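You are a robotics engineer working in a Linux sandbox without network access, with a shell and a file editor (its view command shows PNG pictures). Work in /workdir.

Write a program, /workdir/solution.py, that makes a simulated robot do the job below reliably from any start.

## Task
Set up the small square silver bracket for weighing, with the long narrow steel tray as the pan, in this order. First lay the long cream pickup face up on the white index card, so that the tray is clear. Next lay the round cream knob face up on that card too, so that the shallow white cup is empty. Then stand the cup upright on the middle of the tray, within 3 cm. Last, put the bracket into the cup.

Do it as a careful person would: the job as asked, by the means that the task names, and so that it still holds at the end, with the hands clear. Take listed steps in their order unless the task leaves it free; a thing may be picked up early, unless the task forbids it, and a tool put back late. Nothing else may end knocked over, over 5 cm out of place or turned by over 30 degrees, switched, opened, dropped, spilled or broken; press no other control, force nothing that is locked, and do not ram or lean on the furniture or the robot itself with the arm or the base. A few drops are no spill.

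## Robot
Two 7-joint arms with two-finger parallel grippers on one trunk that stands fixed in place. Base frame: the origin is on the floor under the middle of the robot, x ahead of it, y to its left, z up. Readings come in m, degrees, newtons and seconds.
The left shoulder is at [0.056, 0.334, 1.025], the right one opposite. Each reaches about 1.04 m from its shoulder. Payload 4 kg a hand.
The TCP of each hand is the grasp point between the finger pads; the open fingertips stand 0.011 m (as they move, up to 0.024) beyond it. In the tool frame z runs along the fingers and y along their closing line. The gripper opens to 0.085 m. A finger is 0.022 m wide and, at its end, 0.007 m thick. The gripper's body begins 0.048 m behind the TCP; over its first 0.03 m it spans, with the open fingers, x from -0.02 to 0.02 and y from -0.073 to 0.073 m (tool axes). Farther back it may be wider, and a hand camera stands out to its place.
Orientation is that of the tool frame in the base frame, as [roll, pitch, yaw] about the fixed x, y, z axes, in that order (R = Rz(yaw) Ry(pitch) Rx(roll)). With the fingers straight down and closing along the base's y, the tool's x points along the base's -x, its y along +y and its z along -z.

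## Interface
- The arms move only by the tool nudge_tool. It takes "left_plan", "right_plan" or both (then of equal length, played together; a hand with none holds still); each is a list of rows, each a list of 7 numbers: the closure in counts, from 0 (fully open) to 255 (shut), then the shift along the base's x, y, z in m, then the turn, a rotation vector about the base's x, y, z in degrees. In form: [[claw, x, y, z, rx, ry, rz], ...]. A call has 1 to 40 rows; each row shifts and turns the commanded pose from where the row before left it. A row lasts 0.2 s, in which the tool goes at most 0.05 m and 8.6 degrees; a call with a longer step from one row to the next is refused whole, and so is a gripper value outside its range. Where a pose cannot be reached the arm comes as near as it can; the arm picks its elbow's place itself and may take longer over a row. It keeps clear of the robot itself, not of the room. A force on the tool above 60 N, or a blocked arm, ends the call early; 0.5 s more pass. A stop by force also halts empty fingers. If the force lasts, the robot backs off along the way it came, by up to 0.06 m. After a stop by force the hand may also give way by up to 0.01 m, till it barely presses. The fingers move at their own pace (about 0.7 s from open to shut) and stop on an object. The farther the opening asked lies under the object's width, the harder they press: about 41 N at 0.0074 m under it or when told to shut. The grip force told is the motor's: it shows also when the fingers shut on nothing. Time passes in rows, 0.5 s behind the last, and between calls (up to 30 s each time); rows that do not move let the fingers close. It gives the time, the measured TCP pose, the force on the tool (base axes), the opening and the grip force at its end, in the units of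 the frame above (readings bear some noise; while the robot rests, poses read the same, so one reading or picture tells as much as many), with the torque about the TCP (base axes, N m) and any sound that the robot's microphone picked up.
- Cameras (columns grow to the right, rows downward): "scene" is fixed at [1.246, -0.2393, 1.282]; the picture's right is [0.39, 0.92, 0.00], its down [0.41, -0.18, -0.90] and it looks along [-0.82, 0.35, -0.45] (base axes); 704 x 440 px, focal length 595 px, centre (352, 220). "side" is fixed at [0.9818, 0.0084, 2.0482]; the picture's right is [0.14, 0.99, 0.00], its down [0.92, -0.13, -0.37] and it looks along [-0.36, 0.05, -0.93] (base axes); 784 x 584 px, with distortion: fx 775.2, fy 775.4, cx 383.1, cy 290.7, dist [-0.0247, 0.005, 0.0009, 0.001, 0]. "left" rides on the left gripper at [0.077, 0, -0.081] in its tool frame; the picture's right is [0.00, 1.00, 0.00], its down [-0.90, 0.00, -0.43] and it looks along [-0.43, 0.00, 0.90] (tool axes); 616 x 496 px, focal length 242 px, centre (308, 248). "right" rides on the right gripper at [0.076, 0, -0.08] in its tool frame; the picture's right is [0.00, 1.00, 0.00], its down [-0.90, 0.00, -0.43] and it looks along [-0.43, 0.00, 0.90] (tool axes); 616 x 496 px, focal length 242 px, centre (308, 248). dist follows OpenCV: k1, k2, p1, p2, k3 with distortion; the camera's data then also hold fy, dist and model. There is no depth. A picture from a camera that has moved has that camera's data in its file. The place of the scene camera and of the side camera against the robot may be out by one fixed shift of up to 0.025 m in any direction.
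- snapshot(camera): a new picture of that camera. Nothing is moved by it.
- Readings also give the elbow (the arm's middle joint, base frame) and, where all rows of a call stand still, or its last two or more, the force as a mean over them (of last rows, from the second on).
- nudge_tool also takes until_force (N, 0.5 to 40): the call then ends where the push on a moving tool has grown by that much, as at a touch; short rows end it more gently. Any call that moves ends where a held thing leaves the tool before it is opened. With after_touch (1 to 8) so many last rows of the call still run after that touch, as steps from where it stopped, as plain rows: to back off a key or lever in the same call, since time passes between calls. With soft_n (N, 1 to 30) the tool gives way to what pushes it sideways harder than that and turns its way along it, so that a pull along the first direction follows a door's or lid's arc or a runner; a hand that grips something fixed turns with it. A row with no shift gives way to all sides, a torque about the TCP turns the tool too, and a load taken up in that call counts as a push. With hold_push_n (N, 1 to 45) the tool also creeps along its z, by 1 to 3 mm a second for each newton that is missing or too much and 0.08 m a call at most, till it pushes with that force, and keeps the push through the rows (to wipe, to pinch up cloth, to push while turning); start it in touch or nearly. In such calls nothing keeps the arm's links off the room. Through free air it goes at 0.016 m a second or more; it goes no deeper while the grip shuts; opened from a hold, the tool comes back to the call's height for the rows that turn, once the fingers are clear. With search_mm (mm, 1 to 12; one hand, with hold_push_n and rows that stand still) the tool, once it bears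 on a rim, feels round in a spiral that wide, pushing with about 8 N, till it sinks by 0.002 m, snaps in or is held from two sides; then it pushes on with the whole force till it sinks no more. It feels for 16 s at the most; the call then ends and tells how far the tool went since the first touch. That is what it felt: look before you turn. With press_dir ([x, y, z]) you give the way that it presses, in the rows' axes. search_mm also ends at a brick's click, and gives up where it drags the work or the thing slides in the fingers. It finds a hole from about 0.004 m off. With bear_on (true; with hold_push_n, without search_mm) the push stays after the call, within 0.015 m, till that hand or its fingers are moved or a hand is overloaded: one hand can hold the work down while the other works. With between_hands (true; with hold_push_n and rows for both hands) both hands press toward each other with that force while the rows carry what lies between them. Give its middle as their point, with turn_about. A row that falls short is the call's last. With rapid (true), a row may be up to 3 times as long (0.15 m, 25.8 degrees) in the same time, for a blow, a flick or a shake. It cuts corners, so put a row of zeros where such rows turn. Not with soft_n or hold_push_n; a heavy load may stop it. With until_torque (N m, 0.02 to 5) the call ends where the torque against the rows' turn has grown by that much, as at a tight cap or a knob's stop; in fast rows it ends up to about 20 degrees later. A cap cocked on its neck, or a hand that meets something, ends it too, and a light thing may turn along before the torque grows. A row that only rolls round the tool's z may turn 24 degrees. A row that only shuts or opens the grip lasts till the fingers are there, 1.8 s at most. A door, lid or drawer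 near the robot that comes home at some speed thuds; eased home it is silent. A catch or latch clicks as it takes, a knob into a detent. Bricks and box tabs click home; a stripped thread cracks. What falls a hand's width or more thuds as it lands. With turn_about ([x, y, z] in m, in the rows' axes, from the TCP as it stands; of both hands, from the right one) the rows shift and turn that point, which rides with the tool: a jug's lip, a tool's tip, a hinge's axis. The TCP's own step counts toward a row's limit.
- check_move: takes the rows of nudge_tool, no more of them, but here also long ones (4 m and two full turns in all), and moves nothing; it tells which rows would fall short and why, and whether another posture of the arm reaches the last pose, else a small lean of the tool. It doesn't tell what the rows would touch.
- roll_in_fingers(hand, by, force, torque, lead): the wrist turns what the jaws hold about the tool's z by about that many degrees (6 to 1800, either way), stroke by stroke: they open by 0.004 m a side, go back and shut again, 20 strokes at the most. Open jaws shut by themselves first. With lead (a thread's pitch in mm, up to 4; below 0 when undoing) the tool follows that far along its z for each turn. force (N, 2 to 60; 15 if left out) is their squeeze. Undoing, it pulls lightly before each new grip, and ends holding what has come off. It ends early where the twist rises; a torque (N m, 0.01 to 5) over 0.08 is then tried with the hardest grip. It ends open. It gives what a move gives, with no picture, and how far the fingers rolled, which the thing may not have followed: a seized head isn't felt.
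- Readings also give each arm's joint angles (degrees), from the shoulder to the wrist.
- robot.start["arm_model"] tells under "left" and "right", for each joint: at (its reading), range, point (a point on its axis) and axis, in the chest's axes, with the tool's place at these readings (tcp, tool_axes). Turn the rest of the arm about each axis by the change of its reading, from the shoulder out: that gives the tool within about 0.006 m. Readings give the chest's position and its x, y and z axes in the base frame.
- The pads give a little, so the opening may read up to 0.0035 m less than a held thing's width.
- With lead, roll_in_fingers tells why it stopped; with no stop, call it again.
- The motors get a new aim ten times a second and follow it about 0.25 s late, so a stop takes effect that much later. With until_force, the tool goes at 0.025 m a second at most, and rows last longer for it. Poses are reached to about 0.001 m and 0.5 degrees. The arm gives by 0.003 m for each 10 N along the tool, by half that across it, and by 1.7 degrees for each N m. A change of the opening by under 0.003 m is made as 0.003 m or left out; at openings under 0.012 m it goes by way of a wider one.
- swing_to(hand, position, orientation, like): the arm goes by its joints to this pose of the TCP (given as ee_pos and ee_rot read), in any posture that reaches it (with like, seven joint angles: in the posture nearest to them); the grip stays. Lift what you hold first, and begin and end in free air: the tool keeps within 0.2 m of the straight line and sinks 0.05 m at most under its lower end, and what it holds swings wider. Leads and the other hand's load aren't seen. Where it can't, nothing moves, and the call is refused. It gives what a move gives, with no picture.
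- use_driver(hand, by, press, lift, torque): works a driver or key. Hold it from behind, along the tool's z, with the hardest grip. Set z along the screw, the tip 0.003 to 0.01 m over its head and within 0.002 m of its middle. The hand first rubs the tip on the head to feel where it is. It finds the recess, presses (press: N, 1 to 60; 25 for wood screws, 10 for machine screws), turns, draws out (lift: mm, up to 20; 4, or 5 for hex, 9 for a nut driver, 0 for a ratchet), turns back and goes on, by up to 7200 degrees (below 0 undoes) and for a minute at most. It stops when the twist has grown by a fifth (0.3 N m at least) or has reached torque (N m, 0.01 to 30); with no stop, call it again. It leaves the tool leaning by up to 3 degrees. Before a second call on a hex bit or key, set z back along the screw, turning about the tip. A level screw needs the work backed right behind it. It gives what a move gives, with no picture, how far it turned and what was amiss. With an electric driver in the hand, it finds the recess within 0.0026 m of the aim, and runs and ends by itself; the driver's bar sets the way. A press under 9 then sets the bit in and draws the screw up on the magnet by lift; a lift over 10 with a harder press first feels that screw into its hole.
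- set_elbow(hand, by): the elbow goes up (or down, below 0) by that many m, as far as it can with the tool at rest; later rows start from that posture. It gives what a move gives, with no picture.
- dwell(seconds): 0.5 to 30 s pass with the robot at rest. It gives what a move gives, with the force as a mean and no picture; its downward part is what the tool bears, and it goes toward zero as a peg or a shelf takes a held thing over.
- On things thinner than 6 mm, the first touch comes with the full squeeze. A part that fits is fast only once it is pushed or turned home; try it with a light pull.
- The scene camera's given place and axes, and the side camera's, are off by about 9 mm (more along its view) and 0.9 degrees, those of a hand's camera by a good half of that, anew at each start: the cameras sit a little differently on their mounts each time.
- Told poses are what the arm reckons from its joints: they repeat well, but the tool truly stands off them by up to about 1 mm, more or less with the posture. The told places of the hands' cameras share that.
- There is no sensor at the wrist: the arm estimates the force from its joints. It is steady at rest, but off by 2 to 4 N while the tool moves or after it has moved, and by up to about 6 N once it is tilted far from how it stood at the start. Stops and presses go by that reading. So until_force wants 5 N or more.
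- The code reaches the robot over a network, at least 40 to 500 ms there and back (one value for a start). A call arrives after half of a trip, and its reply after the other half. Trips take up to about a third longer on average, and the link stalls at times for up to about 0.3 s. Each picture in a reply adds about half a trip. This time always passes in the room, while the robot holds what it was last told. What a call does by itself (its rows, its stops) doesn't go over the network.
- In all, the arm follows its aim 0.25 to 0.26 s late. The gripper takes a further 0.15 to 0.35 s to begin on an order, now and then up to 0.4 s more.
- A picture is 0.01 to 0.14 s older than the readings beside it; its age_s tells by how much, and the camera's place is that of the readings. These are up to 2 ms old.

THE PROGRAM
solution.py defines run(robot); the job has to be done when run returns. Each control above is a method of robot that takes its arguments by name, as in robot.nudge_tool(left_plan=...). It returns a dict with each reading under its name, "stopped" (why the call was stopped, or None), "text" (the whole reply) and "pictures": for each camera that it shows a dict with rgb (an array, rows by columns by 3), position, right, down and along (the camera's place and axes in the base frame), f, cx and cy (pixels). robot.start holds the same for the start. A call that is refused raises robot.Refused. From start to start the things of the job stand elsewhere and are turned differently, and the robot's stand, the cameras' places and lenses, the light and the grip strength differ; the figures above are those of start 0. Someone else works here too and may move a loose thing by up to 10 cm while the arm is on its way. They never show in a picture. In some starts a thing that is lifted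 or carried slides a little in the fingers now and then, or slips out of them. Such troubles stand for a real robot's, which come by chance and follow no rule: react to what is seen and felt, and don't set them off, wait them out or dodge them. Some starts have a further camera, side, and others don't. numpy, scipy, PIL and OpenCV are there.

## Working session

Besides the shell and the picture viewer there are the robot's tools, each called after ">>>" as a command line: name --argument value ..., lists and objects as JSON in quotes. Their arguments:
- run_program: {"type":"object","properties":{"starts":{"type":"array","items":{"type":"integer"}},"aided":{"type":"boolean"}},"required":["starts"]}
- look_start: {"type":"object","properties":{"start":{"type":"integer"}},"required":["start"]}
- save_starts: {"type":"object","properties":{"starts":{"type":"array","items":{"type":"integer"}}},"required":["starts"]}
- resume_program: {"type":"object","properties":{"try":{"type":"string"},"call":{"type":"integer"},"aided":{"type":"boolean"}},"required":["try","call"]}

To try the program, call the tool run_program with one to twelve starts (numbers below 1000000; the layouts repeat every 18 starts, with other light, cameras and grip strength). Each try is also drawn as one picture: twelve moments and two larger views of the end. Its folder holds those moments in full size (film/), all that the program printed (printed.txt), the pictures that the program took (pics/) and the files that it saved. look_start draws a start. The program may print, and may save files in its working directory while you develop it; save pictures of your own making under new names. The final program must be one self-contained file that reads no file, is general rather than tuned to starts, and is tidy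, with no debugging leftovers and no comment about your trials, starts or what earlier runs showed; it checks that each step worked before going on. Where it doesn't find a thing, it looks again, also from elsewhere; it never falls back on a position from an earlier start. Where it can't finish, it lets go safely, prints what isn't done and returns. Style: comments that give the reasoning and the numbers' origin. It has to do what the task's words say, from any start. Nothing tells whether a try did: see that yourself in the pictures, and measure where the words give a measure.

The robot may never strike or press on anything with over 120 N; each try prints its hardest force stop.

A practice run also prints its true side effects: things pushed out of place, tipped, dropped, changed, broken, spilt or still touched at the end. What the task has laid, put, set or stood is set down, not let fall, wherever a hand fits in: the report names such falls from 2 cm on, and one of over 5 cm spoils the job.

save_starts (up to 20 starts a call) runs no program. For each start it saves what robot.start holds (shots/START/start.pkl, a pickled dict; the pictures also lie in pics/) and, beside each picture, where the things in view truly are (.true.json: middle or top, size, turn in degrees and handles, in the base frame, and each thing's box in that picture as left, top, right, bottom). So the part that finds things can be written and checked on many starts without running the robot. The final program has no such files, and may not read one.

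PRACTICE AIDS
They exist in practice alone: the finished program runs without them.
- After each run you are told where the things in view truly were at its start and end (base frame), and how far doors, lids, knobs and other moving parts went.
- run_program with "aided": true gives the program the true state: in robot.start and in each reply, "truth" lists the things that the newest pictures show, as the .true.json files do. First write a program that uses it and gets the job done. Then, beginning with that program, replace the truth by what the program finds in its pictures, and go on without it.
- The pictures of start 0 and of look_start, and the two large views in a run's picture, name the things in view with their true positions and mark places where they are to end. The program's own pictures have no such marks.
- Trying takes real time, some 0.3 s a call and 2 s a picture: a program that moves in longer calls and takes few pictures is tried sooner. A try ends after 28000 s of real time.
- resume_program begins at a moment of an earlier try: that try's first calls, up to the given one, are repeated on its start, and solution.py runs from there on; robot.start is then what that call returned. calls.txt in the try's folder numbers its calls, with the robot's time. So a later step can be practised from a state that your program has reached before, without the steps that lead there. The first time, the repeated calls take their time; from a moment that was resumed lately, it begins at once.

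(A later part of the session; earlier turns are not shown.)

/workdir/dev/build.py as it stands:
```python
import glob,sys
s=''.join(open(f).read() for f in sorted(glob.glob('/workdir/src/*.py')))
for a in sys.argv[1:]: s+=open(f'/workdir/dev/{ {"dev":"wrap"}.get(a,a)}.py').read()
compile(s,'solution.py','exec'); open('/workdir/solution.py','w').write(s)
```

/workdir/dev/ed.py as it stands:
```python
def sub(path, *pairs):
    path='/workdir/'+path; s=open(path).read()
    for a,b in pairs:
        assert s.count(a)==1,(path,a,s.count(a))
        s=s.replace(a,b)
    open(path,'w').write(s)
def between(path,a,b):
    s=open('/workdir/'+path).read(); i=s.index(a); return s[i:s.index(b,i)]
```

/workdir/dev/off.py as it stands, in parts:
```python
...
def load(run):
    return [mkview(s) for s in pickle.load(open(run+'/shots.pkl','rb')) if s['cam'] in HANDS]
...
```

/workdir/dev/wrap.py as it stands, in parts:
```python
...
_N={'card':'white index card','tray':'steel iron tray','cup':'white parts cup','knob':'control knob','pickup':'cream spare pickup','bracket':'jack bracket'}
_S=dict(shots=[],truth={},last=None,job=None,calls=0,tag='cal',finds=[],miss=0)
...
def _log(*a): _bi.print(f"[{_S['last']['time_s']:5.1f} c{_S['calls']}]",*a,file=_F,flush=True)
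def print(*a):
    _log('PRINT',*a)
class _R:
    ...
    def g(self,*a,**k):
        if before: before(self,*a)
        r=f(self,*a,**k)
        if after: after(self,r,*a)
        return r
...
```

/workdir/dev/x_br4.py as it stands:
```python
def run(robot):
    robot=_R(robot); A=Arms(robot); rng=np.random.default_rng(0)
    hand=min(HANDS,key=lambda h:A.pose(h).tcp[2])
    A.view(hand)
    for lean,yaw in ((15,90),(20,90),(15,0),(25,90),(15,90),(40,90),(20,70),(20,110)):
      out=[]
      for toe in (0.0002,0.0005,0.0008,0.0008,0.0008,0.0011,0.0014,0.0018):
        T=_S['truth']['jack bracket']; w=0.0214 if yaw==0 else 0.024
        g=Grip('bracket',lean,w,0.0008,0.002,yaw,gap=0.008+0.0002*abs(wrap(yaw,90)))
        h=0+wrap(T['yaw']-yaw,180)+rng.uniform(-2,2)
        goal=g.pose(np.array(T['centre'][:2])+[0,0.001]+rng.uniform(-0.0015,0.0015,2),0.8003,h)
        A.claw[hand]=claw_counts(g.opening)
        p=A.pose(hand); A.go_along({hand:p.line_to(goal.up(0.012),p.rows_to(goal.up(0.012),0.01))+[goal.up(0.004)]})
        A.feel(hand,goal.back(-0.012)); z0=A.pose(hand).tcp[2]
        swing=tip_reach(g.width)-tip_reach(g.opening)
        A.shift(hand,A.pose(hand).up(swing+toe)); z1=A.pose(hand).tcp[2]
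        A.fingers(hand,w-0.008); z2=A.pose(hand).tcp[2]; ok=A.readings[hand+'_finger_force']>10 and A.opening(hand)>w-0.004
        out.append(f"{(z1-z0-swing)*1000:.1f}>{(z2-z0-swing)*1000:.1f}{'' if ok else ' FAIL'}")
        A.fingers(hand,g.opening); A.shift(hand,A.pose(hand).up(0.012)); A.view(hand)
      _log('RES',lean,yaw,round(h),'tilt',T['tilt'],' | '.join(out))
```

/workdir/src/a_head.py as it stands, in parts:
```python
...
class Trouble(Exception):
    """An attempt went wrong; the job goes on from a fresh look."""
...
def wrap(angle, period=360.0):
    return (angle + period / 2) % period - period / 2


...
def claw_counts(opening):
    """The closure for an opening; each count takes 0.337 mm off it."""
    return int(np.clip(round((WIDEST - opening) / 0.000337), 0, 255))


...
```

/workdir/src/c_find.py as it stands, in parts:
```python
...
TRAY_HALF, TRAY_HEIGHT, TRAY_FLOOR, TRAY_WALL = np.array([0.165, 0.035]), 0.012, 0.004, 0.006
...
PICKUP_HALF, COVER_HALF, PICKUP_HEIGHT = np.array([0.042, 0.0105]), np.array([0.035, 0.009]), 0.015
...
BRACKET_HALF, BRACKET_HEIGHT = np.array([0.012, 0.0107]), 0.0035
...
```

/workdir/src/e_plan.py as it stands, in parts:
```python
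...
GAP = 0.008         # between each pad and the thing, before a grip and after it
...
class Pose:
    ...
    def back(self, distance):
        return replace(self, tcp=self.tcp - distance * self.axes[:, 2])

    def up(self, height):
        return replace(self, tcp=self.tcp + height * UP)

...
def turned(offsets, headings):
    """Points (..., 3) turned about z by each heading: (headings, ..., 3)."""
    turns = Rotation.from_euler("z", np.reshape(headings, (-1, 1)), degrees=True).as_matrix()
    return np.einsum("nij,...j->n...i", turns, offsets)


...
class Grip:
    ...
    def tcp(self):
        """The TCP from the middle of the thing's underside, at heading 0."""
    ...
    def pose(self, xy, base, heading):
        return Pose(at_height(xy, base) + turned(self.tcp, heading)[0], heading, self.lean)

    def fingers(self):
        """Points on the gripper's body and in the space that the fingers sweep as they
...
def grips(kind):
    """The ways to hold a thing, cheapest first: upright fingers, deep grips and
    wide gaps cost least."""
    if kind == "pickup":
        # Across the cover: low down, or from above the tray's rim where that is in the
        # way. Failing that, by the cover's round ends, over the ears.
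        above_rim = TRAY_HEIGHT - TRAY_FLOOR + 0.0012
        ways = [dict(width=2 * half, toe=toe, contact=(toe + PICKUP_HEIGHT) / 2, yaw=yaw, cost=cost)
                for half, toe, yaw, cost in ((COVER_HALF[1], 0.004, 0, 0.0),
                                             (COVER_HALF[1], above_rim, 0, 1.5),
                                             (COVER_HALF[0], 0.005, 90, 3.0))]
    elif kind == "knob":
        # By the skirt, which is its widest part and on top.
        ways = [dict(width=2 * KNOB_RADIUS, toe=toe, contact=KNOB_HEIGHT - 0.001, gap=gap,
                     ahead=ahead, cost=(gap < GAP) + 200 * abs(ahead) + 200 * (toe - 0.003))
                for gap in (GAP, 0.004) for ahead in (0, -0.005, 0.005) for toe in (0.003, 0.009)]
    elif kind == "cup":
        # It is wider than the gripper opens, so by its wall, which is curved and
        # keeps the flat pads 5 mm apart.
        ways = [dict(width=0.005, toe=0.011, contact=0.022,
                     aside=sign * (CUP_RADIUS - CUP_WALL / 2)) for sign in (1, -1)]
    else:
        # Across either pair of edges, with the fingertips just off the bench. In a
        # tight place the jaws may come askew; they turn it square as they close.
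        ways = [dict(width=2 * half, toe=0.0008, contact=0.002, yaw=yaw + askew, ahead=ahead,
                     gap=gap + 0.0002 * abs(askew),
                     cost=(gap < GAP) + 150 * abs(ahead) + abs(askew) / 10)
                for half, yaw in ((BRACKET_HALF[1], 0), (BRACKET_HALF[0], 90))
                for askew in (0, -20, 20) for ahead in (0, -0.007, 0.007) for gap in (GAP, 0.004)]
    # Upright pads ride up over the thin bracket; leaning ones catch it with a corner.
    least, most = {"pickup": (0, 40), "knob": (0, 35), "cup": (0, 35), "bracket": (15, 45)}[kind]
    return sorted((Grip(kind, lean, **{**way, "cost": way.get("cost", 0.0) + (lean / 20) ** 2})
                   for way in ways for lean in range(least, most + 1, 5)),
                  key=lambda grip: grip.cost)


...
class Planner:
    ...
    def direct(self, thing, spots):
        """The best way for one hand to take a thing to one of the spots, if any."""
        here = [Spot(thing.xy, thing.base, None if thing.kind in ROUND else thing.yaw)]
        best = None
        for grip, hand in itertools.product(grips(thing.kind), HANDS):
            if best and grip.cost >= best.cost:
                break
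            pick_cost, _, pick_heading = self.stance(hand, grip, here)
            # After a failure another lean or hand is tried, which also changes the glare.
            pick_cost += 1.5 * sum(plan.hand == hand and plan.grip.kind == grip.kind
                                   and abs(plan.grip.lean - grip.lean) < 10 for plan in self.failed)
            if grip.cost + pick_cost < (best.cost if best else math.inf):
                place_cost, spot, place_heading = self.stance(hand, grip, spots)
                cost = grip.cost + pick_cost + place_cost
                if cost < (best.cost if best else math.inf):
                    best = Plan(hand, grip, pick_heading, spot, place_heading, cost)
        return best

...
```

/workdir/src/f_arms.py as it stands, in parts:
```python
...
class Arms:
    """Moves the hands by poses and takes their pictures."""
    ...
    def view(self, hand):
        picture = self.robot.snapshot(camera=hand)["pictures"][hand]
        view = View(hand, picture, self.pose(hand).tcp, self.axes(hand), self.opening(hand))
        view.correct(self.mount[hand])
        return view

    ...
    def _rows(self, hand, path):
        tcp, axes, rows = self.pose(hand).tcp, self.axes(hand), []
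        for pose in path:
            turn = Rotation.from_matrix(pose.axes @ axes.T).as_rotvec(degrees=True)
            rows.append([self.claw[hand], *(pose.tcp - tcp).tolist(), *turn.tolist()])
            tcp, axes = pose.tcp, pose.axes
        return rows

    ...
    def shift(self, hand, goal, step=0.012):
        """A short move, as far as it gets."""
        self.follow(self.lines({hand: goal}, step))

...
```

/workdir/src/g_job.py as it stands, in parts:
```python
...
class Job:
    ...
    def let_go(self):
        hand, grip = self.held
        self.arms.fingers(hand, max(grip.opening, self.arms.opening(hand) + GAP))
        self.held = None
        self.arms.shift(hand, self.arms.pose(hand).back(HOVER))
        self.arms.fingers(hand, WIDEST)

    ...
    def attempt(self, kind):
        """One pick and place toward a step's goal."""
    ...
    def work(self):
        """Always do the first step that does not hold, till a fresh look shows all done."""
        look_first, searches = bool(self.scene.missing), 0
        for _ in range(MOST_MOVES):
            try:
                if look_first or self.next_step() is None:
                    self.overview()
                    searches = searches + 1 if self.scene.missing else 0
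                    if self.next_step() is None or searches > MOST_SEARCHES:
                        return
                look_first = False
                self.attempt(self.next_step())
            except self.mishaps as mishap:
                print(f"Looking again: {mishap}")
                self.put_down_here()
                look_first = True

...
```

```bash
cd /workdir && grep RES runs/025_start12/log.txt | cut -c1-220
```

```text
[271.9 c57] RES 15 90 -39 tilt 0 -0.5>-0.0 | 0.3>0.5 | 0.7>0.8 | 0.8>0.8 | 1.1>1.2 | 0.7>0.6 | 1.6>1.6 | 1.9>1.7
[343.6 c113] RES 20 90 -35 tilt 0 -0.7>0.5 | -0.4>0.6 | 1.0>1.0 | 0.9>0.8 | 0.4>0.5 | 1.0>1.1 | 1.2>1.2 | 1.9>1.1
[418.4 c169] RES 15 0 50 tilt 0 -0.3>-0.0 | -0.1>0.4 | 0.9>1.0 | 1.0>1.0 | 1.2>0.3 | 0.9>1.1 | 1.2>1.0 | 1.1>1.9
[493.7 c225] RES 25 90 -37 tilt 0 -0.3>0.2 | -0.1>0.3 | 0.7>0.7 | 0.7>0.6 | 0.6>0.5 | 1.1>1.1 | 0.6>0.6 | 1.9>1.5
[566.3 c281] RES 15 90 -41 tilt 0 -0.4>0.3 | 0.8>-0.0 | 0.9>0.7 | 0.9>1.1 | 0.7>0.7 | 0.8>0.5 | 0.8>0.7 | 1.9>1.8
[641.5 c337] RES 40 90 -39 tilt 0 -0.2>-0.0 | -0.5>-0.3 | 0.7>0.9 | 0.3>0.3 | 0.3>0.4 | 0.9>0.9 | 0.5>0.6 | 0.6>0.7
[717.5 c393] RES 20 70 64 tilt 0 -0.5>0.2 | -0.4>0.3 | 0.3>1.2 | 0.3>3.4 FAIL | 0.5>3.4 FAIL | 0.7>3.4 FAIL | 0.6>3.3 FAIL | 1.7>3.4 FAIL
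[794.1 c449] RES 20 110 -62 tilt 0 0.1>0.1 | 0.7>0.3 | 0.4>3.4 FAIL | 0.7>3.2 FAIL | 0.5>3.5 FAIL | 0.6>3.3 FAIL | 0.6>3.3 FAIL | 1.7>3.8 FAIL
```

```bash
cd /workdir && sed -i 's/for lean,yaw in ((15,90),(20,90),(15,0),(25,90),(15,90),(40,90),(20,70),(20,110)):/for lean,yaw in ((5,70),(5,110),(10,70),(10,110),(0,70),(0,110),(5,50),(5,130)):/; s/for toe in (0.0002,0.0005,0.0008,0.0008,0.0008,0.0011,0.0014,0.0018):/for toe in (0.0003,0.0008,0.0008,0.0012):/' dev/x_br4.py && python3 - <<'E'
exec(open('/workdir/dev/ed.py').read())
sub('dev/x_br4.py',("        A.fingers(hand,g.opening); A.shift","        if ok: A.shift(hand,A.pose(hand).up(0.004)); p=A.pose(hand); A.shift(hand,replace(p,tcp=np.array([0.69,-0.05,p.tcp[2]]),heading=wrap(p.heading,90))); A.shift(hand,A.pose(hand).up(-0.004))\n        A.fingers(hand,g.opening); A.shift"))
E
python3 dev/build.py dev x_br4
```

```text
(no output)
```

>>> resume_program --try "023_start21" --call 173 --aided true

```text
start 21: the program crashed; ended at 536 s after 83 calls; force stops 0; side effects: none; picture: runs/026_start21/film.png
truly, at the start (base frame, m): cream spare pickup middle [0.558, 0.066, 0.811], turned -108.0 degrees; white index card middle [0.555, -0.24, 0.8], turned -90.0 degrees; control knob middle [0.575, 0.28, 0.81], turned -90.0 degrees; white parts cup middle [0.575, 0.28, 0.815], turned -90.0 degrees; steel iron tray top [0.555, 0.03, 0.804], turned -90.0 degrees; jack bracket middle [0.676, -0.15, 0.802], turned 79.0 degrees; steel iron tray middle [0.555, 0.03, 0.806], turned -90.0 degrees; nine volt battery middle [0.655, -0.222, 0.808], turned -90.0 degrees
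truly, at the end (base frame, m): cream spare pickup middle [0.568, -0.232, 0.808], turned -90.0 degrees; white index card middle [0.555, -0.24, 0.8], turned -90.0 degrees; control knob middle [0.536, -0.204, 0.806], turned -102.0 degrees; white parts cup middle [0.554, 0.028, 0.827], turned -78.0 degrees; steel iron tray top [0.555, 0.03, 0.804], turned -90.0 degrees; jack bracket middle [0.682, -0.057, 0.802], turned -46.0 degrees; steel iron tray middle [0.555, 0.03, 0.806], turned -90.0 degrees; nine volt battery middle [0.655, -0.222, 0.808], turned -90.0 degrees; red test probe middle [0.895, 0.1, 0.806], turned -90.0 degrees; maple finish sample middle [0.87, -0.28, 0.806], turned -86.0 degrees; black test probe middle [0.895, 0.18, 0.806], turned -90.0 degrees; red test lead middle [1.041, 0.073, 0.812]; third tuning peg middle [0.848, 0.317, 0.833], turned to 0.0 degrees (shut 0.0, open 360.0); rubber stamp middle [0.8, -0.46, 0.839], turned -90.0 degrees; third string post middle [0.879, 0.317, 0.857], turned to 0.0 degrees (shut 0.0, open 360.0); ink pad lid middle [0.785, -0.565, 0.814], turned to -0.0 degrees (shut 0.0, open 115.0)
truly, parts that move: ink pad lid turns from 0 (shut) to 115 (open) degrees: -0 at the start, -0 to -0 on the way, -0 at the end; third tuning peg turns from 0 (shut) to 360 (open) degrees: 0 at the start, 0 to 0 on the way, 0 at the end; third string post turns from 0 (shut) to 360 (open) degrees: 0 at the start, 0 to 0 on the way, 0 at the end
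Traceback (most recent call last):
  File "solution.py", line 1469, in run
    p=A.pose(hand); A.go_along({hand:p.line_to(goal.up(0.012),p.rows_to(goal.up(0.012),0.01))+[goal.up(0.004)]})
                    ~~~~~~~~~~^^^^^^^^^^^^^^^^^^^^^^^^^^^^^^^^^^^^^^^^^^^^^^^^^^^^^^^^^^^^^^^^^^^^^^^^^^^^^^^^^^
  File "solution.py", line 975, in go_along
    raise Trouble(f"the {hand} hand fell short of its pose")
<run_path>.Trouble: the left hand fell short of its pose
```

```bash
cd /workdir && grep RES runs/026_start21/log.txt | cut -c1-220; tail -12 runs/026_start21/log.txt | head -5 | cut -c1-200
```

```text
[461.8 c35] RES 5 70 -10 tilt 180 -0.2>3.2 FAIL | 0.7>1.4 | 0.5>0.5 | 0.8>3.7 FAIL
[517.0 c72] RES 5 110 3 tilt 180 0.7>0.6 | 0.6>0.5 | 0.7>0.9 | 0.6>3.7 FAIL
[485.8 c51]    STOP: stopped in row 4 (left hand): the held thing left the tool; the commanded pose is now the  [([0.6793, -0.0619, 0.8296], [-1.0, 0.2, -0.5])]
[494.9 c57]    feel True above goal 8.1 [-0.9, 0.7, 3.1]
[499.3 c60]    TRUE MOVE jack bracket [0.66, -0.068, 0.802] -155.0 -> [0.659, -0.068, 0.805] -155.0 tilt 179
[502.5 c61]    TRUE MOVE jack bracket [0.659, -0.068, 0.805] -155.0 -> [0.685, -0.052, 0.806] -66.0 tilt 179
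[503.4 c62]    TRUE MOVE jack bracket [0.685, -0.052, 0.806] -66.0 -> [0.686, -0.053, 0.802] -65.0 tilt 180
```

```bash
cd /workdir && python3 - <<'E'
exec(open('dev/ed.py').read())
sub('src/e_plan.py',
(between('src/e_plan.py','        # Across the cover: low down','    elif kind == "knob":'),
'''        # Across the cover or, failing that, by its round ends, over the ears. Low down,
        # or from above the tray's rim where that is in the way.
        above_rim = TRAY_HEIGHT - TRAY_FLOOR + 0.0012
        ways = [dict(width=2 * half, toe=toe, contact=(toe + PICKUP_HEIGHT) / 2, yaw=yaw,
                     cost=cost + 1.5 * (toe == above_rim))
                for half, yaw, low, cost in ((COVER_HALF[1], 0, 0.004, 0), (COVER_HALF[0], 90, 0.005, 3))
                for toe in (low, above_rim)]
'''),
(between('src/e_plan.py','        # Across either pair of edges','    # Upright pads ride up'),
'''        # With the fingertips just off the bench. Its two bent edges are best, as the
        # others are mere sheet if it lies on its back. Jaws that come askew may miss,
        # but in a tight place they at least nudge it round for the next attempt.
        ways = [dict(width=2 * half, toe=0.0008, contact=0.002, yaw=yaw + askew, ahead=ahead,
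                     gap=gap + 0.0002 * abs(askew),
                     cost=cost + (gap < GAP) + 150 * abs(ahead) + abs(askew) / 5)
                for half, yaw, cost in ((BRACKET_HALF[0], 90, 0), (BRACKET_HALF[1], 0, 0.8))
                for askew in (0, -20, 20) for ahead in (0, -0.007, 0.007) for gap in (GAP, 0.004)]
'''),
(between('src/e_plan.py','            # After a failure another lean','            if grip.cost + pick_cost <'),
'''            # After a failure another side, lean or hand is tried, which also changes the glare.
            pick_cost += sum((plan.grip.yaw == grip.yaw)
                             + (plan.hand == hand and abs(plan.grip.lean - grip.lean) < 10)
                             for plan in self.failed if plan.grip.kind == grip.kind)
'''))
E
cat > dev/x_slip.py <<'E'

# dev only: let go of carried things at random, to exercise the recoveries
_rng=np.random.default_rng(int(abs(np.random.default_rng().integers(1e6)))); _drops={}
_DROPS=dict(pickup=2,knob=3,cup=1,bracket=2)
_go=Arms.go_along
def _go_along(self,paths):
    j=_S['job']
    if j and j.held and _S['tag'].startswith('carry') and _drops.get(j.held[1].kind,0)<_DROPS[j.held[1].kind]:
        h,g=j.held; path=paths[h]; _drops[g.kind]=_drops.get(g.kind,0)+1
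        z=np.array([p.tcp[2] for p in path]); w=np.maximum(z-z.min()+0.003,0)**1.5; w[:3]=0
        k=int(_rng.choice(len(path),p=w/w.sum())); a=max(0,min(k,len(path))-30)
        if a: _go(self,{h:path[:a]})
        rows=self._rows(h,path[a:k+1]); self.claw[h]=claw_counts(g.opening)
        for r in rows[-3:]: r[0]=self.claw[h]
        self.readings=j.arms.robot.nudge_tool(**{h+'_plan':rows})
        p=self.pose(h); T=j.scene.things; T[g.kind]=replace(T[g.kind],xy=(p.tcp-turned(g.tcp,p.heading)[0])[:2])
        j.let_go(); self.view(h); t=_S['truth'][_N[g.kind]]
        _log('PRINT DROP',g.kind,f'row {k}/{len(path)} h{(p.tcp[2]-g.tcp[2]-0.8)*1000:.0f}','->',t['centre'],'tilt',t['tilt'])
        raise Trouble('dev drop')
    return _go(self,paths)
Arms.go_along=_go_along
E
python3 dev/build.py dev x_slip; python3 dev/t_plan2.py | head -18 | cut -d'|' -f1,4
```

```text
0 pi r l10 t5 y90 c4.0 | br l l15 t1 y0 c1.6
1 pi r l20 t4 y0 c2.4 | br l l15 t1 y90 c1.0
2 pi r l0 t4 y0 c0.9 | br r l15 t1 y0 c1.6
3 pi r l15 t4 y0 c1.5 | br r l15 t1 y90 c1.0
4 pi r l5 t4 y0 c1.3 | br r l15 t1 y90 c1.0
5 pi l l25 t9 y0 c5.2 | br r l20 t1 y90 c1.8
6 pi r l20 t9 y0 c3.6 | br r l15 t1 y90 c1.6
7 pi r l15 t4 y0 c1.6 | br r l20 t1 y90 c2.2
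8 pi r l20 t5 y90 c4.0 | br l l30 t1 y0 c3.2
9 pi r l5 t9 y0 c2.6 | br r l15 t1 y90 c1.0
10 pi r l15 t4 y0 c1.3 | br l l20 t1 y90 c1.4
11 pi r l0 t4 y0 c0.8 | br r l20 t1 y0 c2.0
12 pi r l15 t4 y0 c1.8 | br r l15 t1 y90 c1.1
13 pi r l10 t9 y0 c2.7 | br l l15 t1 y90 c1.2
14 pi r l15 t4 y0 c1.8 | br r l20 t1 y90 c1.4
15 pi r l20 t5 y90 c4.1 | br l l15 t1 y90 c1.0
16 pi r l0 t9 y0 c2.4 | br l l15 t1 y90 c1.1
17 pi l l20 t5 y90 c4.8 | br l l15 t1 y0 c3.6
```

>>> run_program --starts '[3000,3001,3002,3003,3004,3005,3006,3007]' --aided true

```text
start 3000: the program ran to its end; ended at 565 s after 257 calls; force stops 0; side effects: none; picture: runs/027_start3000/film.png
truly, at the start (base frame, m): cream spare pickup middle [0.602, -0.129, 0.811], turned 118.0 degrees; white index card middle [0.605, -0.34, 0.8], turned -90.0 degrees; control knob middle [0.625, 0.18, 0.81], turned -90.0 degrees; white parts cup middle [0.625, 0.18, 0.815], turned -90.0 degrees; steel iron tray top [0.605, -0.07, 0.804], turned -90.0 degrees; jack bracket middle [0.693, -0.178, 0.802], turned 53.0 degrees; steel iron tray middle [0.605, -0.07, 0.806], turned -90.0 degrees; nine volt battery middle [0.705, -0.322, 0.808], turned -90.0 degrees
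truly, at the end (base frame, m): cream spare pickup middle [0.62, -0.349, 0.808], turned -91.0 degrees; white index card middle [0.605, -0.34, 0.8], turned -90.0 degrees; control knob middle [0.591, -0.29, 0.806], turned -145.0 degrees; white parts cup middle [0.603, -0.068, 0.827], turned -71.0 degrees; steel iron tray top [0.605, -0.07, 0.804], turned -90.0 degrees; jack bracket middle [0.602, -0.068, 0.818], turned 27.0 degrees; nine volt battery middle [0.705, -0.322, 0.808], turned -90.0 degrees
truly, parts that move: third tuning peg turns from 0 (shut) to 360 (open) degrees: 0 at the start, 0 to 0 on the way, 0 at the end; second tuning peg turns from 0 (shut) to 360 (open) degrees: 0 at the start, 0 to 0 on the way, 0 at the end; first tuning peg turns from 0 (shut) to 360 (open) degrees: 0 at the start, 0 to 0 on the way, 0 at the end; third string post turns from 0 (shut) to 360 (open) degrees: 0 at the start, 0 to 0 on the way, 0 at the end; second string post turns from 0 (shut) to 360 (open) degrees: 0 at the start, 0 to 0 on the way, 0 at the end; first string post turns from 0 (shut) to 360 (open) degrees: 0 at the start, 0 to 0 on the way, 0 at the end; sixth string post turns from 0 (shut) to 360 (open) degrees: -0 at the start, -0 to -0 on the way, -0 at the end; fifth string post turns from 0 (shut) to 360 (open) degrees: -0 at the start, -0 to -0 on the way, -0 at the end

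start 3001: the program ran to its end; ended at 460 s after 243 calls; force stops 0; side effects: knob tipped; picture: runs/027_start3001/film.png
truly, at the start (base frame, m): cream spare pickup middle [0.596, 0.119, 0.811], turned -81.0 degrees; white index card middle [0.605, -0.14, 0.8], turned -90.0 degrees; control knob middle [0.625, 0.38, 0.81], turned -90.0 degrees; white parts cup middle [0.625, 0.38, 0.815], turned -90.0 degrees; steel iron tray top [0.605, 0.13, 0.804], turned -90.0 degrees; jack bracket middle [0.768, 0.14, 0.802], turned 25.0 degrees; steel iron tray middle [0.605, 0.13, 0.806], turned -90.0 degrees
truly, at the end (base frame, m): cream spare pickup middle [0.619, -0.131, 0.808], turned -90.0 degrees; white index card middle [0.605, -0.14, 0.8], turned -90.0 degrees; control knob middle [0.603, -0.083, 0.81], turned -54.0 degrees; white parts cup middle [0.625, 0.38, 0.815], turned -90.0 degrees; steel iron tray top [0.605, 0.13, 0.804], turned -90.0 degrees; jack bracket middle [0.768, 0.14, 0.802], turned 25.0 degrees; steel iron tray middle [0.605, 0.13, 0.806], turned -90.0 degrees
truly, parts that move: third tuning peg turns from 0 (shut) to 360 (open) degrees: 0 at the start, 0 to 0 on the way, 0 at the end; second tuning peg turns from 0 (shut) to 360 (open) degrees: 0 at the start, 0 to 0 on the way, 0 at the end; third string post turns from 0 (shut) to 360 (open) degrees: 0 at the start, 0 to 0 on the way, 0 at the end; second string post turns from 0 (shut) to 360 (open) degrees: 0 at the start, 0 to 0 on the way, 0 at the end; ink pad lid turns from 0 (shut) to 115 (open) degrees: -0 at the start, -0 to -0 on the way, -0 at the end; first tuning peg turns from 0 (shut) to 360 (open) degrees: 0 at the start, 0 to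 0 on the way, 0 at the end; first string post turns from 0 (shut) to 360 (open) degrees: 0 at the start, 0 to 0 on the way, 0 at the end; sixth string post turns from 0 (shut) to 360 (open) degrees: -0 at the start, -0 to -0 on the way, -0 at the end

start 3002: the program ran to its end; ended at 451 s after 222 calls; force stops 0; side effects: none; picture: runs/027_start3002/film.png
truly, at the start (base frame, m): cream spare pickup middle [0.705, 0.0, 0.811], turned -90.0 degrees; white index card middle [0.705, -0.19, 0.8], turned -90.0 degrees; control knob middle [0.725, 0.33, 0.81], turned -90.0 degrees; white parts cup middle [0.725, 0.33, 0.815], turned -90.0 degrees; steel iron tray top [0.705, 0.08, 0.804], turned -90.0 degrees; jack bracket middle [0.739, -0.28, 0.802], turned -61.0 degrees; steel iron tray middle [0.705, 0.08, 0.806], turned -90.0 degrees
truly, at the end (base frame, m): cream spare pickup middle [0.719, -0.184, 0.808], turned -91.0 degrees; white index card middle [0.704, -0.193, 0.8], turned -90.0 degrees; control knob middle [0.691, -0.154, 0.806], turned -144.0 degrees; white parts cup middle [0.706, 0.083, 0.827], turned -67.0 degrees; steel iron tray top [0.705, 0.08, 0.804], turned -90.0 degrees; jack bracket middle [0.706, 0.084, 0.818], turned -21.0 degrees
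truly, parts that move: ink pad lid turns from 0 (shut) to 115 (open) degrees: -0 at the start, -0 to -0 on the way, -0 at the end; third tuning peg turns from 0 (shut) to 360 (open) degrees: 0 at the start, 0 to 0 on the way, 0 at the end; second tuning peg turns from 0 (shut) to 360 (open) degrees: 0 at the start, 0 to 0 on the way, 0 at the end; first tuning peg turns from 0 (shut) to 360 (open) degrees: 0 at the start, 0 to 0 on the way, 0 at the end; third string post turns from 0 (shut) to 360 (open) degrees: 0 at the start, 0 to 0 on the way, 0 at the end; second string post turns from 0 (shut) to 360 (open) degrees: 0 at the start, 0 to 0 on the way, 0 at the end; first string post turns from 0 (shut) to 360 (open) degrees: 0 at the start, 0 to 0 on the way, 0 at the end; control plate tone knob turns from 0 (shut) to 300 (open) degrees: 0 at the start, 0 to 0 on the way, 0 at the end

start 3003: the program ran to its end; ended at 550 s after 271 calls; force stops 0; side effects: knob tipped; picture: runs/027_start3003/film.png
truly, at the start (base frame, m): cream spare pickup middle [0.668, 0.128, 0.811], turned -90.0 degrees; white index card middle [0.655, -0.19, 0.8], turned -90.0 degrees; control knob middle [0.675, 0.33, 0.81], turned -90.0 degrees; white parts cup middle [0.675, 0.33, 0.815], turned -90.0 degrees; steel iron tray top [0.655, 0.08, 0.804], turned -90.0 degrees; jack bracket middle [0.745, 0.102, 0.802], turned 60.0 degrees; steel iron tray middle [0.655, 0.08, 0.806], turned -90.0 degrees
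truly, at the end (base frame, m): cream spare pickup middle [0.669, -0.181, 0.808], turned -91.0 degrees; white index card middle [0.655, -0.19, 0.8], turned -90.0 degrees; control knob middle [0.709, 0.237, 0.806], turned 78.0 degrees; white parts cup middle [0.675, 0.33, 0.815], turned -90.0 degrees; steel iron tray top [0.655, 0.08, 0.804], turned -90.0 degrees; jack bracket middle [0.745, 0.102, 0.802], turned 60.0 degrees
truly, parts that move: third tuning peg turns from 0 (shut) to 360 (open) degrees: 0 at the start, 0 to 0 on the way, 0 at the end; second tuning peg turns from 0 (shut) to 360 (open) degrees: 0 at the start, 0 to 0 on the way, 0 at the end; third string post turns from 0 (shut) to 360 (open) degrees: 0 at the start, 0 to 0 on the way, 0 at the end; second string post turns from 0 (shut) to 360 (open) degrees: 0 at the start, 0 to 0 on the way, 0 at the end; first tuning peg turns from 0 (shut) to 360 (open) degrees: 0 at the start, 0 to 0 on the way, 0 at the end; ink pad lid turns from 0 (shut) to 115 (open) degrees: -0 at the start, -0 to -0 on the way, -0 at the end; first string post turns from 0 (shut) to 360 (open) degrees: 0 at the start, 0 to 0 on the way, 0 at the end; fifth string post turns from 0 (shut) to 360 (open) degrees: -0 at the start, -0 to -0 on the way, -0 at the end

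start 3004: the program ran to its end; ended at 748 s after 349 calls; force stops 0; side effects: none; picture: runs/027_start3004/film.png
truly, at the start (base frame, m): cream spare pickup middle [0.537, -0.002, 0.811], turned 82.0 degrees; white index card middle [0.555, -0.19, 0.8], turned -90.0 degrees; control knob middle [0.575, 0.33, 0.81], turned -90.0 degrees; white parts cup middle [0.575, 0.33, 0.815], turned -90.0 degrees; steel iron tray top [0.555, 0.08, 0.804], turned -90.0 degrees; jack bracket middle [0.697, 0.149, 0.802], turned -54.0 degrees; steel iron tray middle [0.555, 0.08, 0.806], turned -90.0 degrees; nine volt battery middle [0.655, -0.172, 0.808], turned -90.0 degrees
truly, at the end (base frame, m): cream spare pickup middle [0.57, -0.183, 0.808], turned 90.0 degrees; white index card middle [0.555, -0.191, 0.8], turned -90.0 degrees; control knob middle [0.536, -0.19, 0.806], turned -110.0 degrees; white parts cup middle [0.555, 0.078, 0.827], turned -48.0 degrees; steel iron tray top [0.555, 0.08, 0.804], turned -90.0 degrees; jack bracket middle [0.554, 0.081, 0.818], turned -117.0 degrees; rubber stamp middle [0.8, -0.41, 0.839], turned -90.0 degrees; nine volt battery middle [0.655, -0.172, 0.808], turned -90.0 degrees; ink pad lid middle [0.785, -0.515, 0.814], turned to -0.0 degrees (shut 0.0, open 115.0); black ink pad middle [0.787, -0.515, 0.806], turned -90.0 degrees; steel iron tray middle [0.555, 0.08, 0.806], turned -90.0 degrees; first tuning peg middle [0.849, 0.435, 0.833], turned to 0.0 degrees (shut 0.0, open 360.0); second tuning peg middle [0.849, 0.401, 0.833], turned to 0.0 degrees (shut 0.0, open 360.0); third tuning peg middle [0.849, 0.367, 0.833], turned to 0.0 degrees (shut 0.0, open 360.0)
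truly, parts that move: third tuning peg turns from 0 (shut) to 360 (open) degrees: 0 at the start, 0 to 0 on the way, 0 at the end; third string post turns from 0 (shut) to 360 (open) degrees: 0 at the start, 0 to 0 on the way, 0 at the end; second tuning peg turns from 0 (shut) to 360 (open) degrees: 0 at the start, 0 to 0 on the way, 0 at the end; second string post turns from 0 (shut) to 360 (open) degrees: 0 at the start, 0 to 0 on the way, 0 at the end; first tuning peg turns from 0 (shut) to 360 (open) degrees: 0 at the start, 0 to 0 on the way, 0 at the end; sixth string post turns from 0 (shut) to 360 (open) degrees: -0 at the start, -0 to -0 on the way, -0 at the end; ink pad lid turns from 0 (shut) to 115 (open) degrees: -0 at the start, -0 to -0 on the way, -0 at the end; first string post turns from 0 (shut) to 360 (open) degrees: 0 at the start, 0 to 0 on the way, 0 at the end

start 3005: the program ran to its end; ended at 428 s after 203 calls; force stops 0; side effects: knob tipped; picture: runs/027_start3005/film.png
truly, at the start (base frame, m): cream spare pickup middle [0.713, 0.229, 0.811], turned 84.0 degrees; white index card middle [0.705, -0.14, 0.8], turned -90.0 degrees; control knob middle [0.725, 0.38, 0.81], turned -90.0 degrees; white parts cup middle [0.725, 0.38, 0.815], turned -90.0 degrees; steel iron tray top [0.705, 0.13, 0.804], turned -90.0 degrees; jack bracket middle [0.643, -0.07, 0.802], turned -40.0 degrees
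truly, at the end (base frame, m): cream spare pickup middle [0.689, -0.133, 0.808], turned 90.0 degrees; white index card middle [0.705, -0.14, 0.8], turned -90.0 degrees; control knob middle [0.713, 0.396, 0.814], turned -148.0 degrees; white parts cup middle [0.725, 0.38, 0.815], turned -90.0 degrees; steel iron tray top [0.705, 0.13, 0.804], turned -90.0 degrees; jack bracket middle [0.643, -0.07, 0.802], turned -40.0 degrees
truly, parts that move: ink pad lid turns from 0 (shut) to 115 (open) degrees: -0 at the start, -0 to -0 on the way, -0 at the end; third tuning peg turns from 0 (shut) to 360 (open) degrees: 0 at the start, 0 to 0 on the way, 0 at the end; third string post turns from 0 (shut) to 360 (open) degrees: 0 at the start, 0 to 0 on the way, 0 at the end; first tuning peg turns from 0 (shut) to 360 (open) degrees: 0 at the start, 0 to 0 on the way, 0 at the end; second tuning peg turns from 0 (shut) to 360 (open) degrees: 0 at the start, 0 to 0 on the way, 0 at the end; second string post turns from 0 (shut) to 360 (open) degrees: 0 at the start, 0 to 0 on the way, 0 at the end; sixth string post turns from 0 (shut) to 360 (open) degrees: -0 at the start, -0 to -0 on the way, -0 at the end; sixth tuning peg turns from 0 (shut) to 360 (open) degrees: -0 at the start, -0 to -0 on the way, -0 at the end

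start 3006: the program ran to its end; ended at 643 s after 253 calls; force stops 0; side effects: none; picture: runs/027_start3006/film.png
truly, at the start (base frame, m): cream spare pickup middle [0.662, 0.049, 0.811], turned -67.0 degrees; white index card middle [0.655, -0.19, 0.8], turned -90.0 degrees; control knob middle [0.675, 0.33, 0.81], turned -90.0 degrees; white parts cup middle [0.675, 0.33, 0.815], turned -90.0 degrees; steel iron tray top [0.655, 0.08, 0.804], turned -90.0 degrees; jack bracket middle [0.732, 0.106, 0.802], turned -177.0 degrees; steel iron tray middle [0.655, 0.08, 0.806], turned -90.0 degrees; nine volt battery middle [0.755, -0.172, 0.808], turned -90.0 degrees
truly, at the end (base frame, m): cream spare pickup middle [0.669, -0.182, 0.808], turned -90.0 degrees; white index card middle [0.655, -0.19, 0.8], turned -90.0 degrees; control knob middle [0.638, -0.189, 0.806], turned -94.0 degrees; white parts cup middle [0.655, 0.077, 0.827], turned -68.0 degrees; steel iron tray top [0.655, 0.08, 0.804], turned -90.0 degrees; jack bracket middle [0.655, 0.077, 0.818], turned -114.0 degrees
truly, parts that move: third tuning peg turns from 0 (shut) to 360 (open) degrees: 0 at the start, 0 to 0 on the way, 0 at the end; second tuning peg turns from 0 (shut) to 360 (open) degrees: 0 at the start, 0 to 0 on the way, 0 at the end; third string post turns from 0 (shut) to 360 (open) degrees: 0 at the start, 0 to 0 on the way, 0 at the end; second string post turns from 0 (shut) to 360 (open) degrees: 0 at the start, 0 to 0 on the way, 0 at the end; first tuning peg turns from 0 (shut) to 360 (open) degrees: 0 at the start, 0 to 0 on the way, 0 at the end; ink pad lid turns from 0 (shut) to 115 (open) degrees: -0 at the start, -0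 to -0 on the way, -0 at the end; first string post turns from 0 (shut) to 360 (open) degrees: 0 at the start, 0 to 0 on the way, 0 at the end; fifth string post turns from 0 (shut) to 360 (open) degrees: -0 at the start, -0 to -0 on the way, -0 at the end

start 3007: the program ran to its end; ended at 571 s after 259 calls; force stops 0; side effects: none; picture: runs/027_start3007/film.png
truly, at the start (base frame, m): cream spare pickup middle [0.656, 0.128, 0.811], turned 91.0 degrees; white index card middle [0.655, -0.24, 0.8], turned -90.0 degrees; control knob middle [0.675, 0.28, 0.81], turned -90.0 degrees; white parts cup middle [0.675, 0.28, 0.815], turned -90.0 degrees; steel iron tray top [0.655, 0.03, 0.804], turned -90.0 degrees; jack bracket middle [0.764, 0.069, 0.802], turned -128.0 degrees
truly, at the end (base frame, m): cream spare pickup middle [0.668, -0.229, 0.808], turned 89.0 degrees; white index card middle [0.653, -0.24, 0.8], turned -90.0 degrees; control knob middle [0.635, -0.265, 0.806], turned -99.0 degrees; white parts cup middle [0.653, 0.032, 0.827], turned -66.0 degrees; steel iron tray top [0.655, 0.03, 0.804], turned -90.0 degrees; jack bracket middle [0.65, 0.031, 0.818], turned 121.0 degrees; nine volt battery middle [0.755, -0.222, 0.808], turned -90.0 degrees
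truly, parts that move: third tuning peg turns from 0 (shut) to 360 (open) degrees: 0 at the start, 0 to 0 on the way, 0 at the end; second tuning peg turns from 0 (shut) to 360 (open) degrees: 0 at the start, 0 to 0 on the way, 0 at the end; first tuning peg turns from 0 (shut) to 360 (open) degrees: 0 at the start, 0 to 0 on the way, 0 at the end; third string post turns from 0 (shut) to 360 (open) degrees: 0 at the start, 0 to 0 on the way, 0 at the end; second string post turns from 0 (shut) to 360 (open) degrees: 0 at the start, 0 to 0 on the way, 0 at the end; sixth string post turns from 0 (shut) to 360 (open) degrees: -0 at the start, -0 to -0 on the way, -0 at the end; ink pad lid turns from 0 (shut) to 115 (open) degrees: -0 at the start, -0 to -0 on the way, -0 at the end; first string post turns from 0 (shut) to 360 (open) degrees: 0 at the start, 0 to 0 on the way, 0 at the end
```

```bash
cd /workdir
for d in runs/027*; do echo == $d; grep "PRINT" $d/log.txt | grep -v "dev drop" | cut -c1-130 | sed 's/PRINT//; s/Looking again/LA/' | uniq -f2 | head -14; done
```

```text
== runs/027_start3000
[123.1 c44]  DROP pickup row 14/36 h24 -> [0.61, -0.193, 0.811] tilt 0
[158.8 c63]  DROP pickup row 7/28 h25 -> [0.613, -0.202, 0.819] tilt 0
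[240.6 c97]  DROP knob row 34/37 h23 -> [0.59, -0.277, 0.806] tilt 1
[277.5 c116]  DROP knob row 6/10 h23 -> [0.59, -0.289, 0.806] tilt 0
[312.3 c135]  DROP cup row 7/19 h27 -> [0.624, 0.146, 0.815] tilt 0
[380.1 c170]  DROP bracket row 14/16 h49 -> [0.722, -0.062, 0.802] tilt 0
[420.2 c189]  DROP knob row 5/8 h24 -> [0.591, -0.29, 0.806] tilt 0
[454.7 c209]  DROP bracket row 8/13 h50 -> [0.693, -0.065, 0.802] tilt 0
[487.4 c225]  LA: stopped in row 12 (right hand): the held thing left the tool; the commanded pose is now the meas
[564.4 c257]  All four steps are done.
== runs/027_start3001
[117.1 c44]  DROP pickup row 11/21 h25 -> [0.605, 0.027, 0.811] tilt 0
[159.4 c63]  DROP pickup row 7/15 h26 -> [0.609, 0.001, 0.816] tilt 6
[240.9 c98]  DROP knob row 41/45 h24 -> [0.606, -0.071, 0.806] tilt 1
[282.7 c117]  DROP knob row 3/17 h23 -> [0.606, -0.071, 0.806] tilt 1
[318.4 c136]  DROP knob row 5/17 h23 -> [0.603, -0.083, 0.81] tilt 76
[386.7 c189]  LA: the knob has not been found
[460.2 c243]  Not done: lay the knob face up on the card; stand the cup on the middle of the tray; put the bracket into the c
== runs/027_start3002
[115.0 c44]  DROP pickup row 13/17 h24 -> [0.714, -0.127, 0.814] tilt 8
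[160.6 c65]  DROP pickup row 3/10 h23 -> [0.713, -0.129, 0.808] tilt 0
[228.7 c100]  DROP knob row 39/43 h23 -> [0.699, -0.11, 0.806] tilt 0
[259.9 c119]  DROP knob row 11/17 h24 -> [0.691, -0.154, 0.806] tilt 0
[291.4 c138]  DROP cup row 15/19 h25 -> [0.708, 0.126, 0.827] tilt 0
[361.4 c173]  DROP bracket row 26/32 h48 -> [0.76, -0.012, 0.802] tilt 0
[394.2 c193]  DROP bracket row 13/19 h49 -> [0.817, 0.085, 0.802] tilt 0
[451.3 c222]  All four steps are done.
== runs/027_start3003
[116.6 c44]  DROP pickup row 9/25 h24 -> [0.669, 0.072, 0.811] tilt 0
[153.4 c63]  DROP pickup row 14/21 h25 -> [0.67, 0.013, 0.811] tilt 0
[186.1 c75]  LA: the pickup has been moved
[261.2 c110]  DROP knob row 6/43 h38 -> [0.674, 0.332, 0.81] tilt 0
[310.7 c129]  DROP knob row 3/43 h31 -> [0.674, 0.333, 0.81] tilt 0
[361.0 c148]  DROP knob row 8/43 h37 -> [0.686, 0.335, 0.81] tilt 0
[400.5 c163]  LA: stopped in row 16 (left hand): the held thing left the tool; the commanded pose is now the measu
[471.6 c218]  LA: the knob has not been found
[550.3 c271]  Not done: lay the knob face up on the card; stand the cup on the middle of the tray; put the bracket into the c
== runs/027_start3004
[113.1 c44]  DROP pickup row 3/17 h25 -> [0.536, -0.002, 0.811] tilt 0
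[144.0 c63]  DROP pickup row 3/17 h25 -> [0.536, -0.003, 0.811] tilt 0
[207.0 c97]  DROP knob row 4/45 h38 -> [0.574, 0.331, 0.81] tilt 0
[247.8 c116]  DROP knob row 8/44 h38 -> [0.603, 0.337, 0.81] tilt 0
[279.6 c129]  LA: the fingers met something on their way down to the knob
[413.7 c191]  DROP knob row 11/44 h14 -> [0.669, 0.327, 0.806] tilt 0
[494.5 c225]  DROP cup row 16/20 h26 -> [0.559, 0.122, 0.827] tilt 0
[560.5 c259]  DROP bracket row 13/17 h50 -> [0.631, 0.088, 0.802] tilt 0
[565.4 c265] (aside) cup
[607.6 c279] (aside) bracket
[627.7 c292]  DROP bracket row 4/8 h7 -> [0.632, 0.088, 0.802] tilt 0
[632.1 c298] (aside) bracket
[748.0 c349]  All four steps are done.
== runs/027_start3005
[130.1 c45]  DROP pickup row 24/34 h15 -> [0.768, 0.227, 0.807] tilt 0
[174.1 c64]  DROP pickup row 9/30 h12 -> [0.828, 0.203, 0.807] tilt 0
[253.6 c98]  DROP knob row 7/43 h38 -> [0.713, 0.396, 0.814] tilt 76
[336.4 c150]  LA: the knob has not been found
[427.4 c203]  Not done: lay the knob face up on the card; stand the cup on the middle of the tray; put the bracket into the c
== runs/027_start3006
[135.0 c45]  DROP pickup row 6/19 h24 -> [0.661, 0.049, 0.811] tilt 0
[180.9 c64]  DROP pickup row 9/20 h24 -> [0.662, -0.005, 0.811] tilt 0
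[263.9 c98]  DROP knob row 9/43 h38 -> [0.697, 0.33, 0.81] tilt 0
[313.6 c117]  DROP knob row 7/40 h38 -> [0.693, 0.321, 0.81] tilt 0
[367.1 c136]  DROP knob row 30/43 h19 -> [0.724, 0.062, 0.806] tilt 0
[421.5 c157] (aside) bracket
[451.0 c171]  DROP bracket row 9/15 h8 -> [0.759, 0.116, 0.802] tilt 0
[496.7 c190]  DROP cup row 14/19 h26 -> [0.659, 0.14, 0.827] tilt 0
[564.5 c224]  DROP bracket row 3/12 h18 -> [0.758, 0.116, 0.802] tilt 0
[642.7 c253]  All four steps are done.
== runs/027_start3007
[121.4 c44]  DROP pickup row 23/27 h25 -> [0.666, -0.165, 0.815] tilt 10
[168.6 c65]  DROP pickup row 3/10 h25 -> [0.665, -0.17, 0.814] tilt 9
[244.6 c99]  DROP knob row 28/43 h20 -> [0.717, 0.051, 0.806] tilt 0
[277.2 c118]  DROP knob row 16/26 h20 -> [0.709, -0.121, 0.806] tilt 0
[311.8 c137]  DROP knob row 14/16 h23 -> [0.693, -0.243, 0.806] tilt 1
[374.5 c171]  DROP cup row 10/19 h25 -> [0.666, 0.163, 0.827] tilt 0
[435.1 c205]  DROP bracket row 10/12 h49 -> [0.721, -0.013, 0.802] tilt 180
[490.5 c226]  DROP bracket row 4/17 h29 -> [0.723, -0.013, 0.802] tilt 180
[570.6 c259]  All four steps are done.
```

```bash
cd /workdir && grep -h -B2 -A9 "STOP.*left the tool" runs/027_start3003/log.txt | grep -v "find#.* \(card\|tray\|cup\|pickup\|bracket\) " | cut -c1-200; grep -h -B1 -A8 "STOP.*left the tool" runs/027_start3000/log.txt | grep "STOP\|bracket\|route"| cut -c1-200; cat dev/off.py; python3 - <<'E'
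import pickle
for r in ('027_start3003','027_start3001','027_start3005'):
    S=pickle.load(open(f'/workdir/runs/{r}/shots.pkl','rb'))
    print(r,len(S),S[-1]['truth']['control knob'])
E
```

```text
[144.8 c58]    grip 0.0175 30.0 [0.6687 0.0711 0.8393]
[144.8 c58]    route 18 x 0.669 0.669 0.669
[147.6 c59]    STOP: stopped in row 11 (right hand): the held thing left the tool; the commanded pose is now th [([0.6685, -0.0265, 0.8598], [-0.2, 1.2, -1.9])]
[153.4 c63] PRINT DROP pickup row 14/21 h25 -> [0.67, 0.013, 0.811] tilt 0
[153.4 c63] PRINT Looking again: dev drop
[159.0 c69]    find#25/4  knob [0.6754 0.3306] 0 b0.8041 sc0.64 seen1.00 | err [0.4 0.6] dz0.1 yaw0 tilt0
[159.0 c69] PLAN True ('right', 'pickup', 'lean', 10, 'toe', 0.0092, 'yaw', 0, 'gap', 0.008, 'ahead', 0.0, 'h', 78, 90, array([ 0.6685, -0.1815]), 2.66)
--
[396.6 c162]    grip 0.0235 33.5 [0.6816 0.336  0.8333]
[396.6 c162]    route 34 x 0.682 0.752 0.632
[400.5 c163]    STOP: stopped in row 16 (left hand): the held thing left the tool; the commanded pose is now the [([0.7289, 0.2427, 0.8532], [1.5, -0.3, 0.4])]
[400.5 c163] PRINT Looking again: stopped in row 16 (left hand): the held thing left the tool; the commanded pose is now the measured one
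[412.4 c172]    find#62/4 knob None
[426.6 c175]    find#63/1 knob None
[428.4 c177]    find#64/1 knob None
[484.4 c224]    route 9 x 0.695 0.695 0.605
[487.4 c225]    STOP: stopped in row 12 (right hand): the held thing left the tool; the commanded pose is now th [([0.6317, -0.0674, 0.8757], [1.3, 0.3, 0.0])]
[499.3 c234]    find#81/4  bracket [ 0.6917 -0.0496] 178 b0.8005 sc0.83 seen1.00 | err [-1.3 -0.6] dz0.5 yaw1 tilt0
[499.3 c234] PLAN True ('right', 'bracket', 'lean', 15, 'toe', 0.0008, 'yaw', 0, 'gap', 0.008, 'ahead', 0, 'h', -2, 26, array([ 0.6016, -0.0683]), 1.64)
import pickle,glob,time,sys,os
ns={}
src=''.join(open(f).read() for f in sorted(glob.glob('/workdir/src/*.py')))
exec(compile(src,'lib','exec'),globals())
np.set_printoptions(precision=2,suppress=True,linewidth=200)
def mkview(s):
    h=s['cam']; r=s['rep']
    v=View(h,s['pic'],np.array(r[h+'_ee_pos']),Rotation.from_euler('xyz',r[h+'_ee_rot'],degrees=True).as_matrix(),r[h+'_opening'])
    v.tag=s['tag']; v.truth=s.get('truth'); return v
def load(run):
    return [mkview(s) for s in pickle.load(open(run+'/shots.pkl','rb')) if s['cam'] in HANDS]
NAMES={'card':'white index card','tray':'steel iron tray','cup':'white parts cup','knob':'control knob','pickup':'cream spare pickup','bracket':'jack bracket'}
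def loadc(run):
    V=load(run); m,z=pickle.load(open(run+'/cal.pkl','rb'))
    for v in V: v.correct(m[v.hand])
    return V,z
def tile(ims,n):
    ims=list(ims)
    while len(ims)%n: ims.append(ims[0]*0)
    return np.vstack([np.hstack(ims[i:i+n]) for i in range(0,len(ims),n)])
027_start3003 121 {'name': 'control knob', 'centre': [0.709, 0.237, 0.806], 'size': [0.024, 0.023, 0.012], 'yaw': 78.0, 'tilt': 180, 'foot_top_z': [0.8, 0.812]}
027_start3001 109 {'name': 'control knob', 'centre': [0.603, -0.083, 0.81], 'size': [0.024, 0.023, 0.012], 'yaw': -54.0, 'tilt': 76, 'foot_top_z': [0.794, 0.826]}
027_start3005 95 {'name': 'control knob', 'centre': [0.713, 0.396, 0.814], 'size': [0.024, 0.023, 0.012], 'yaw': -148.0, 'tilt': 76, 'foot_top_z': [0.796, 0.831]}
```

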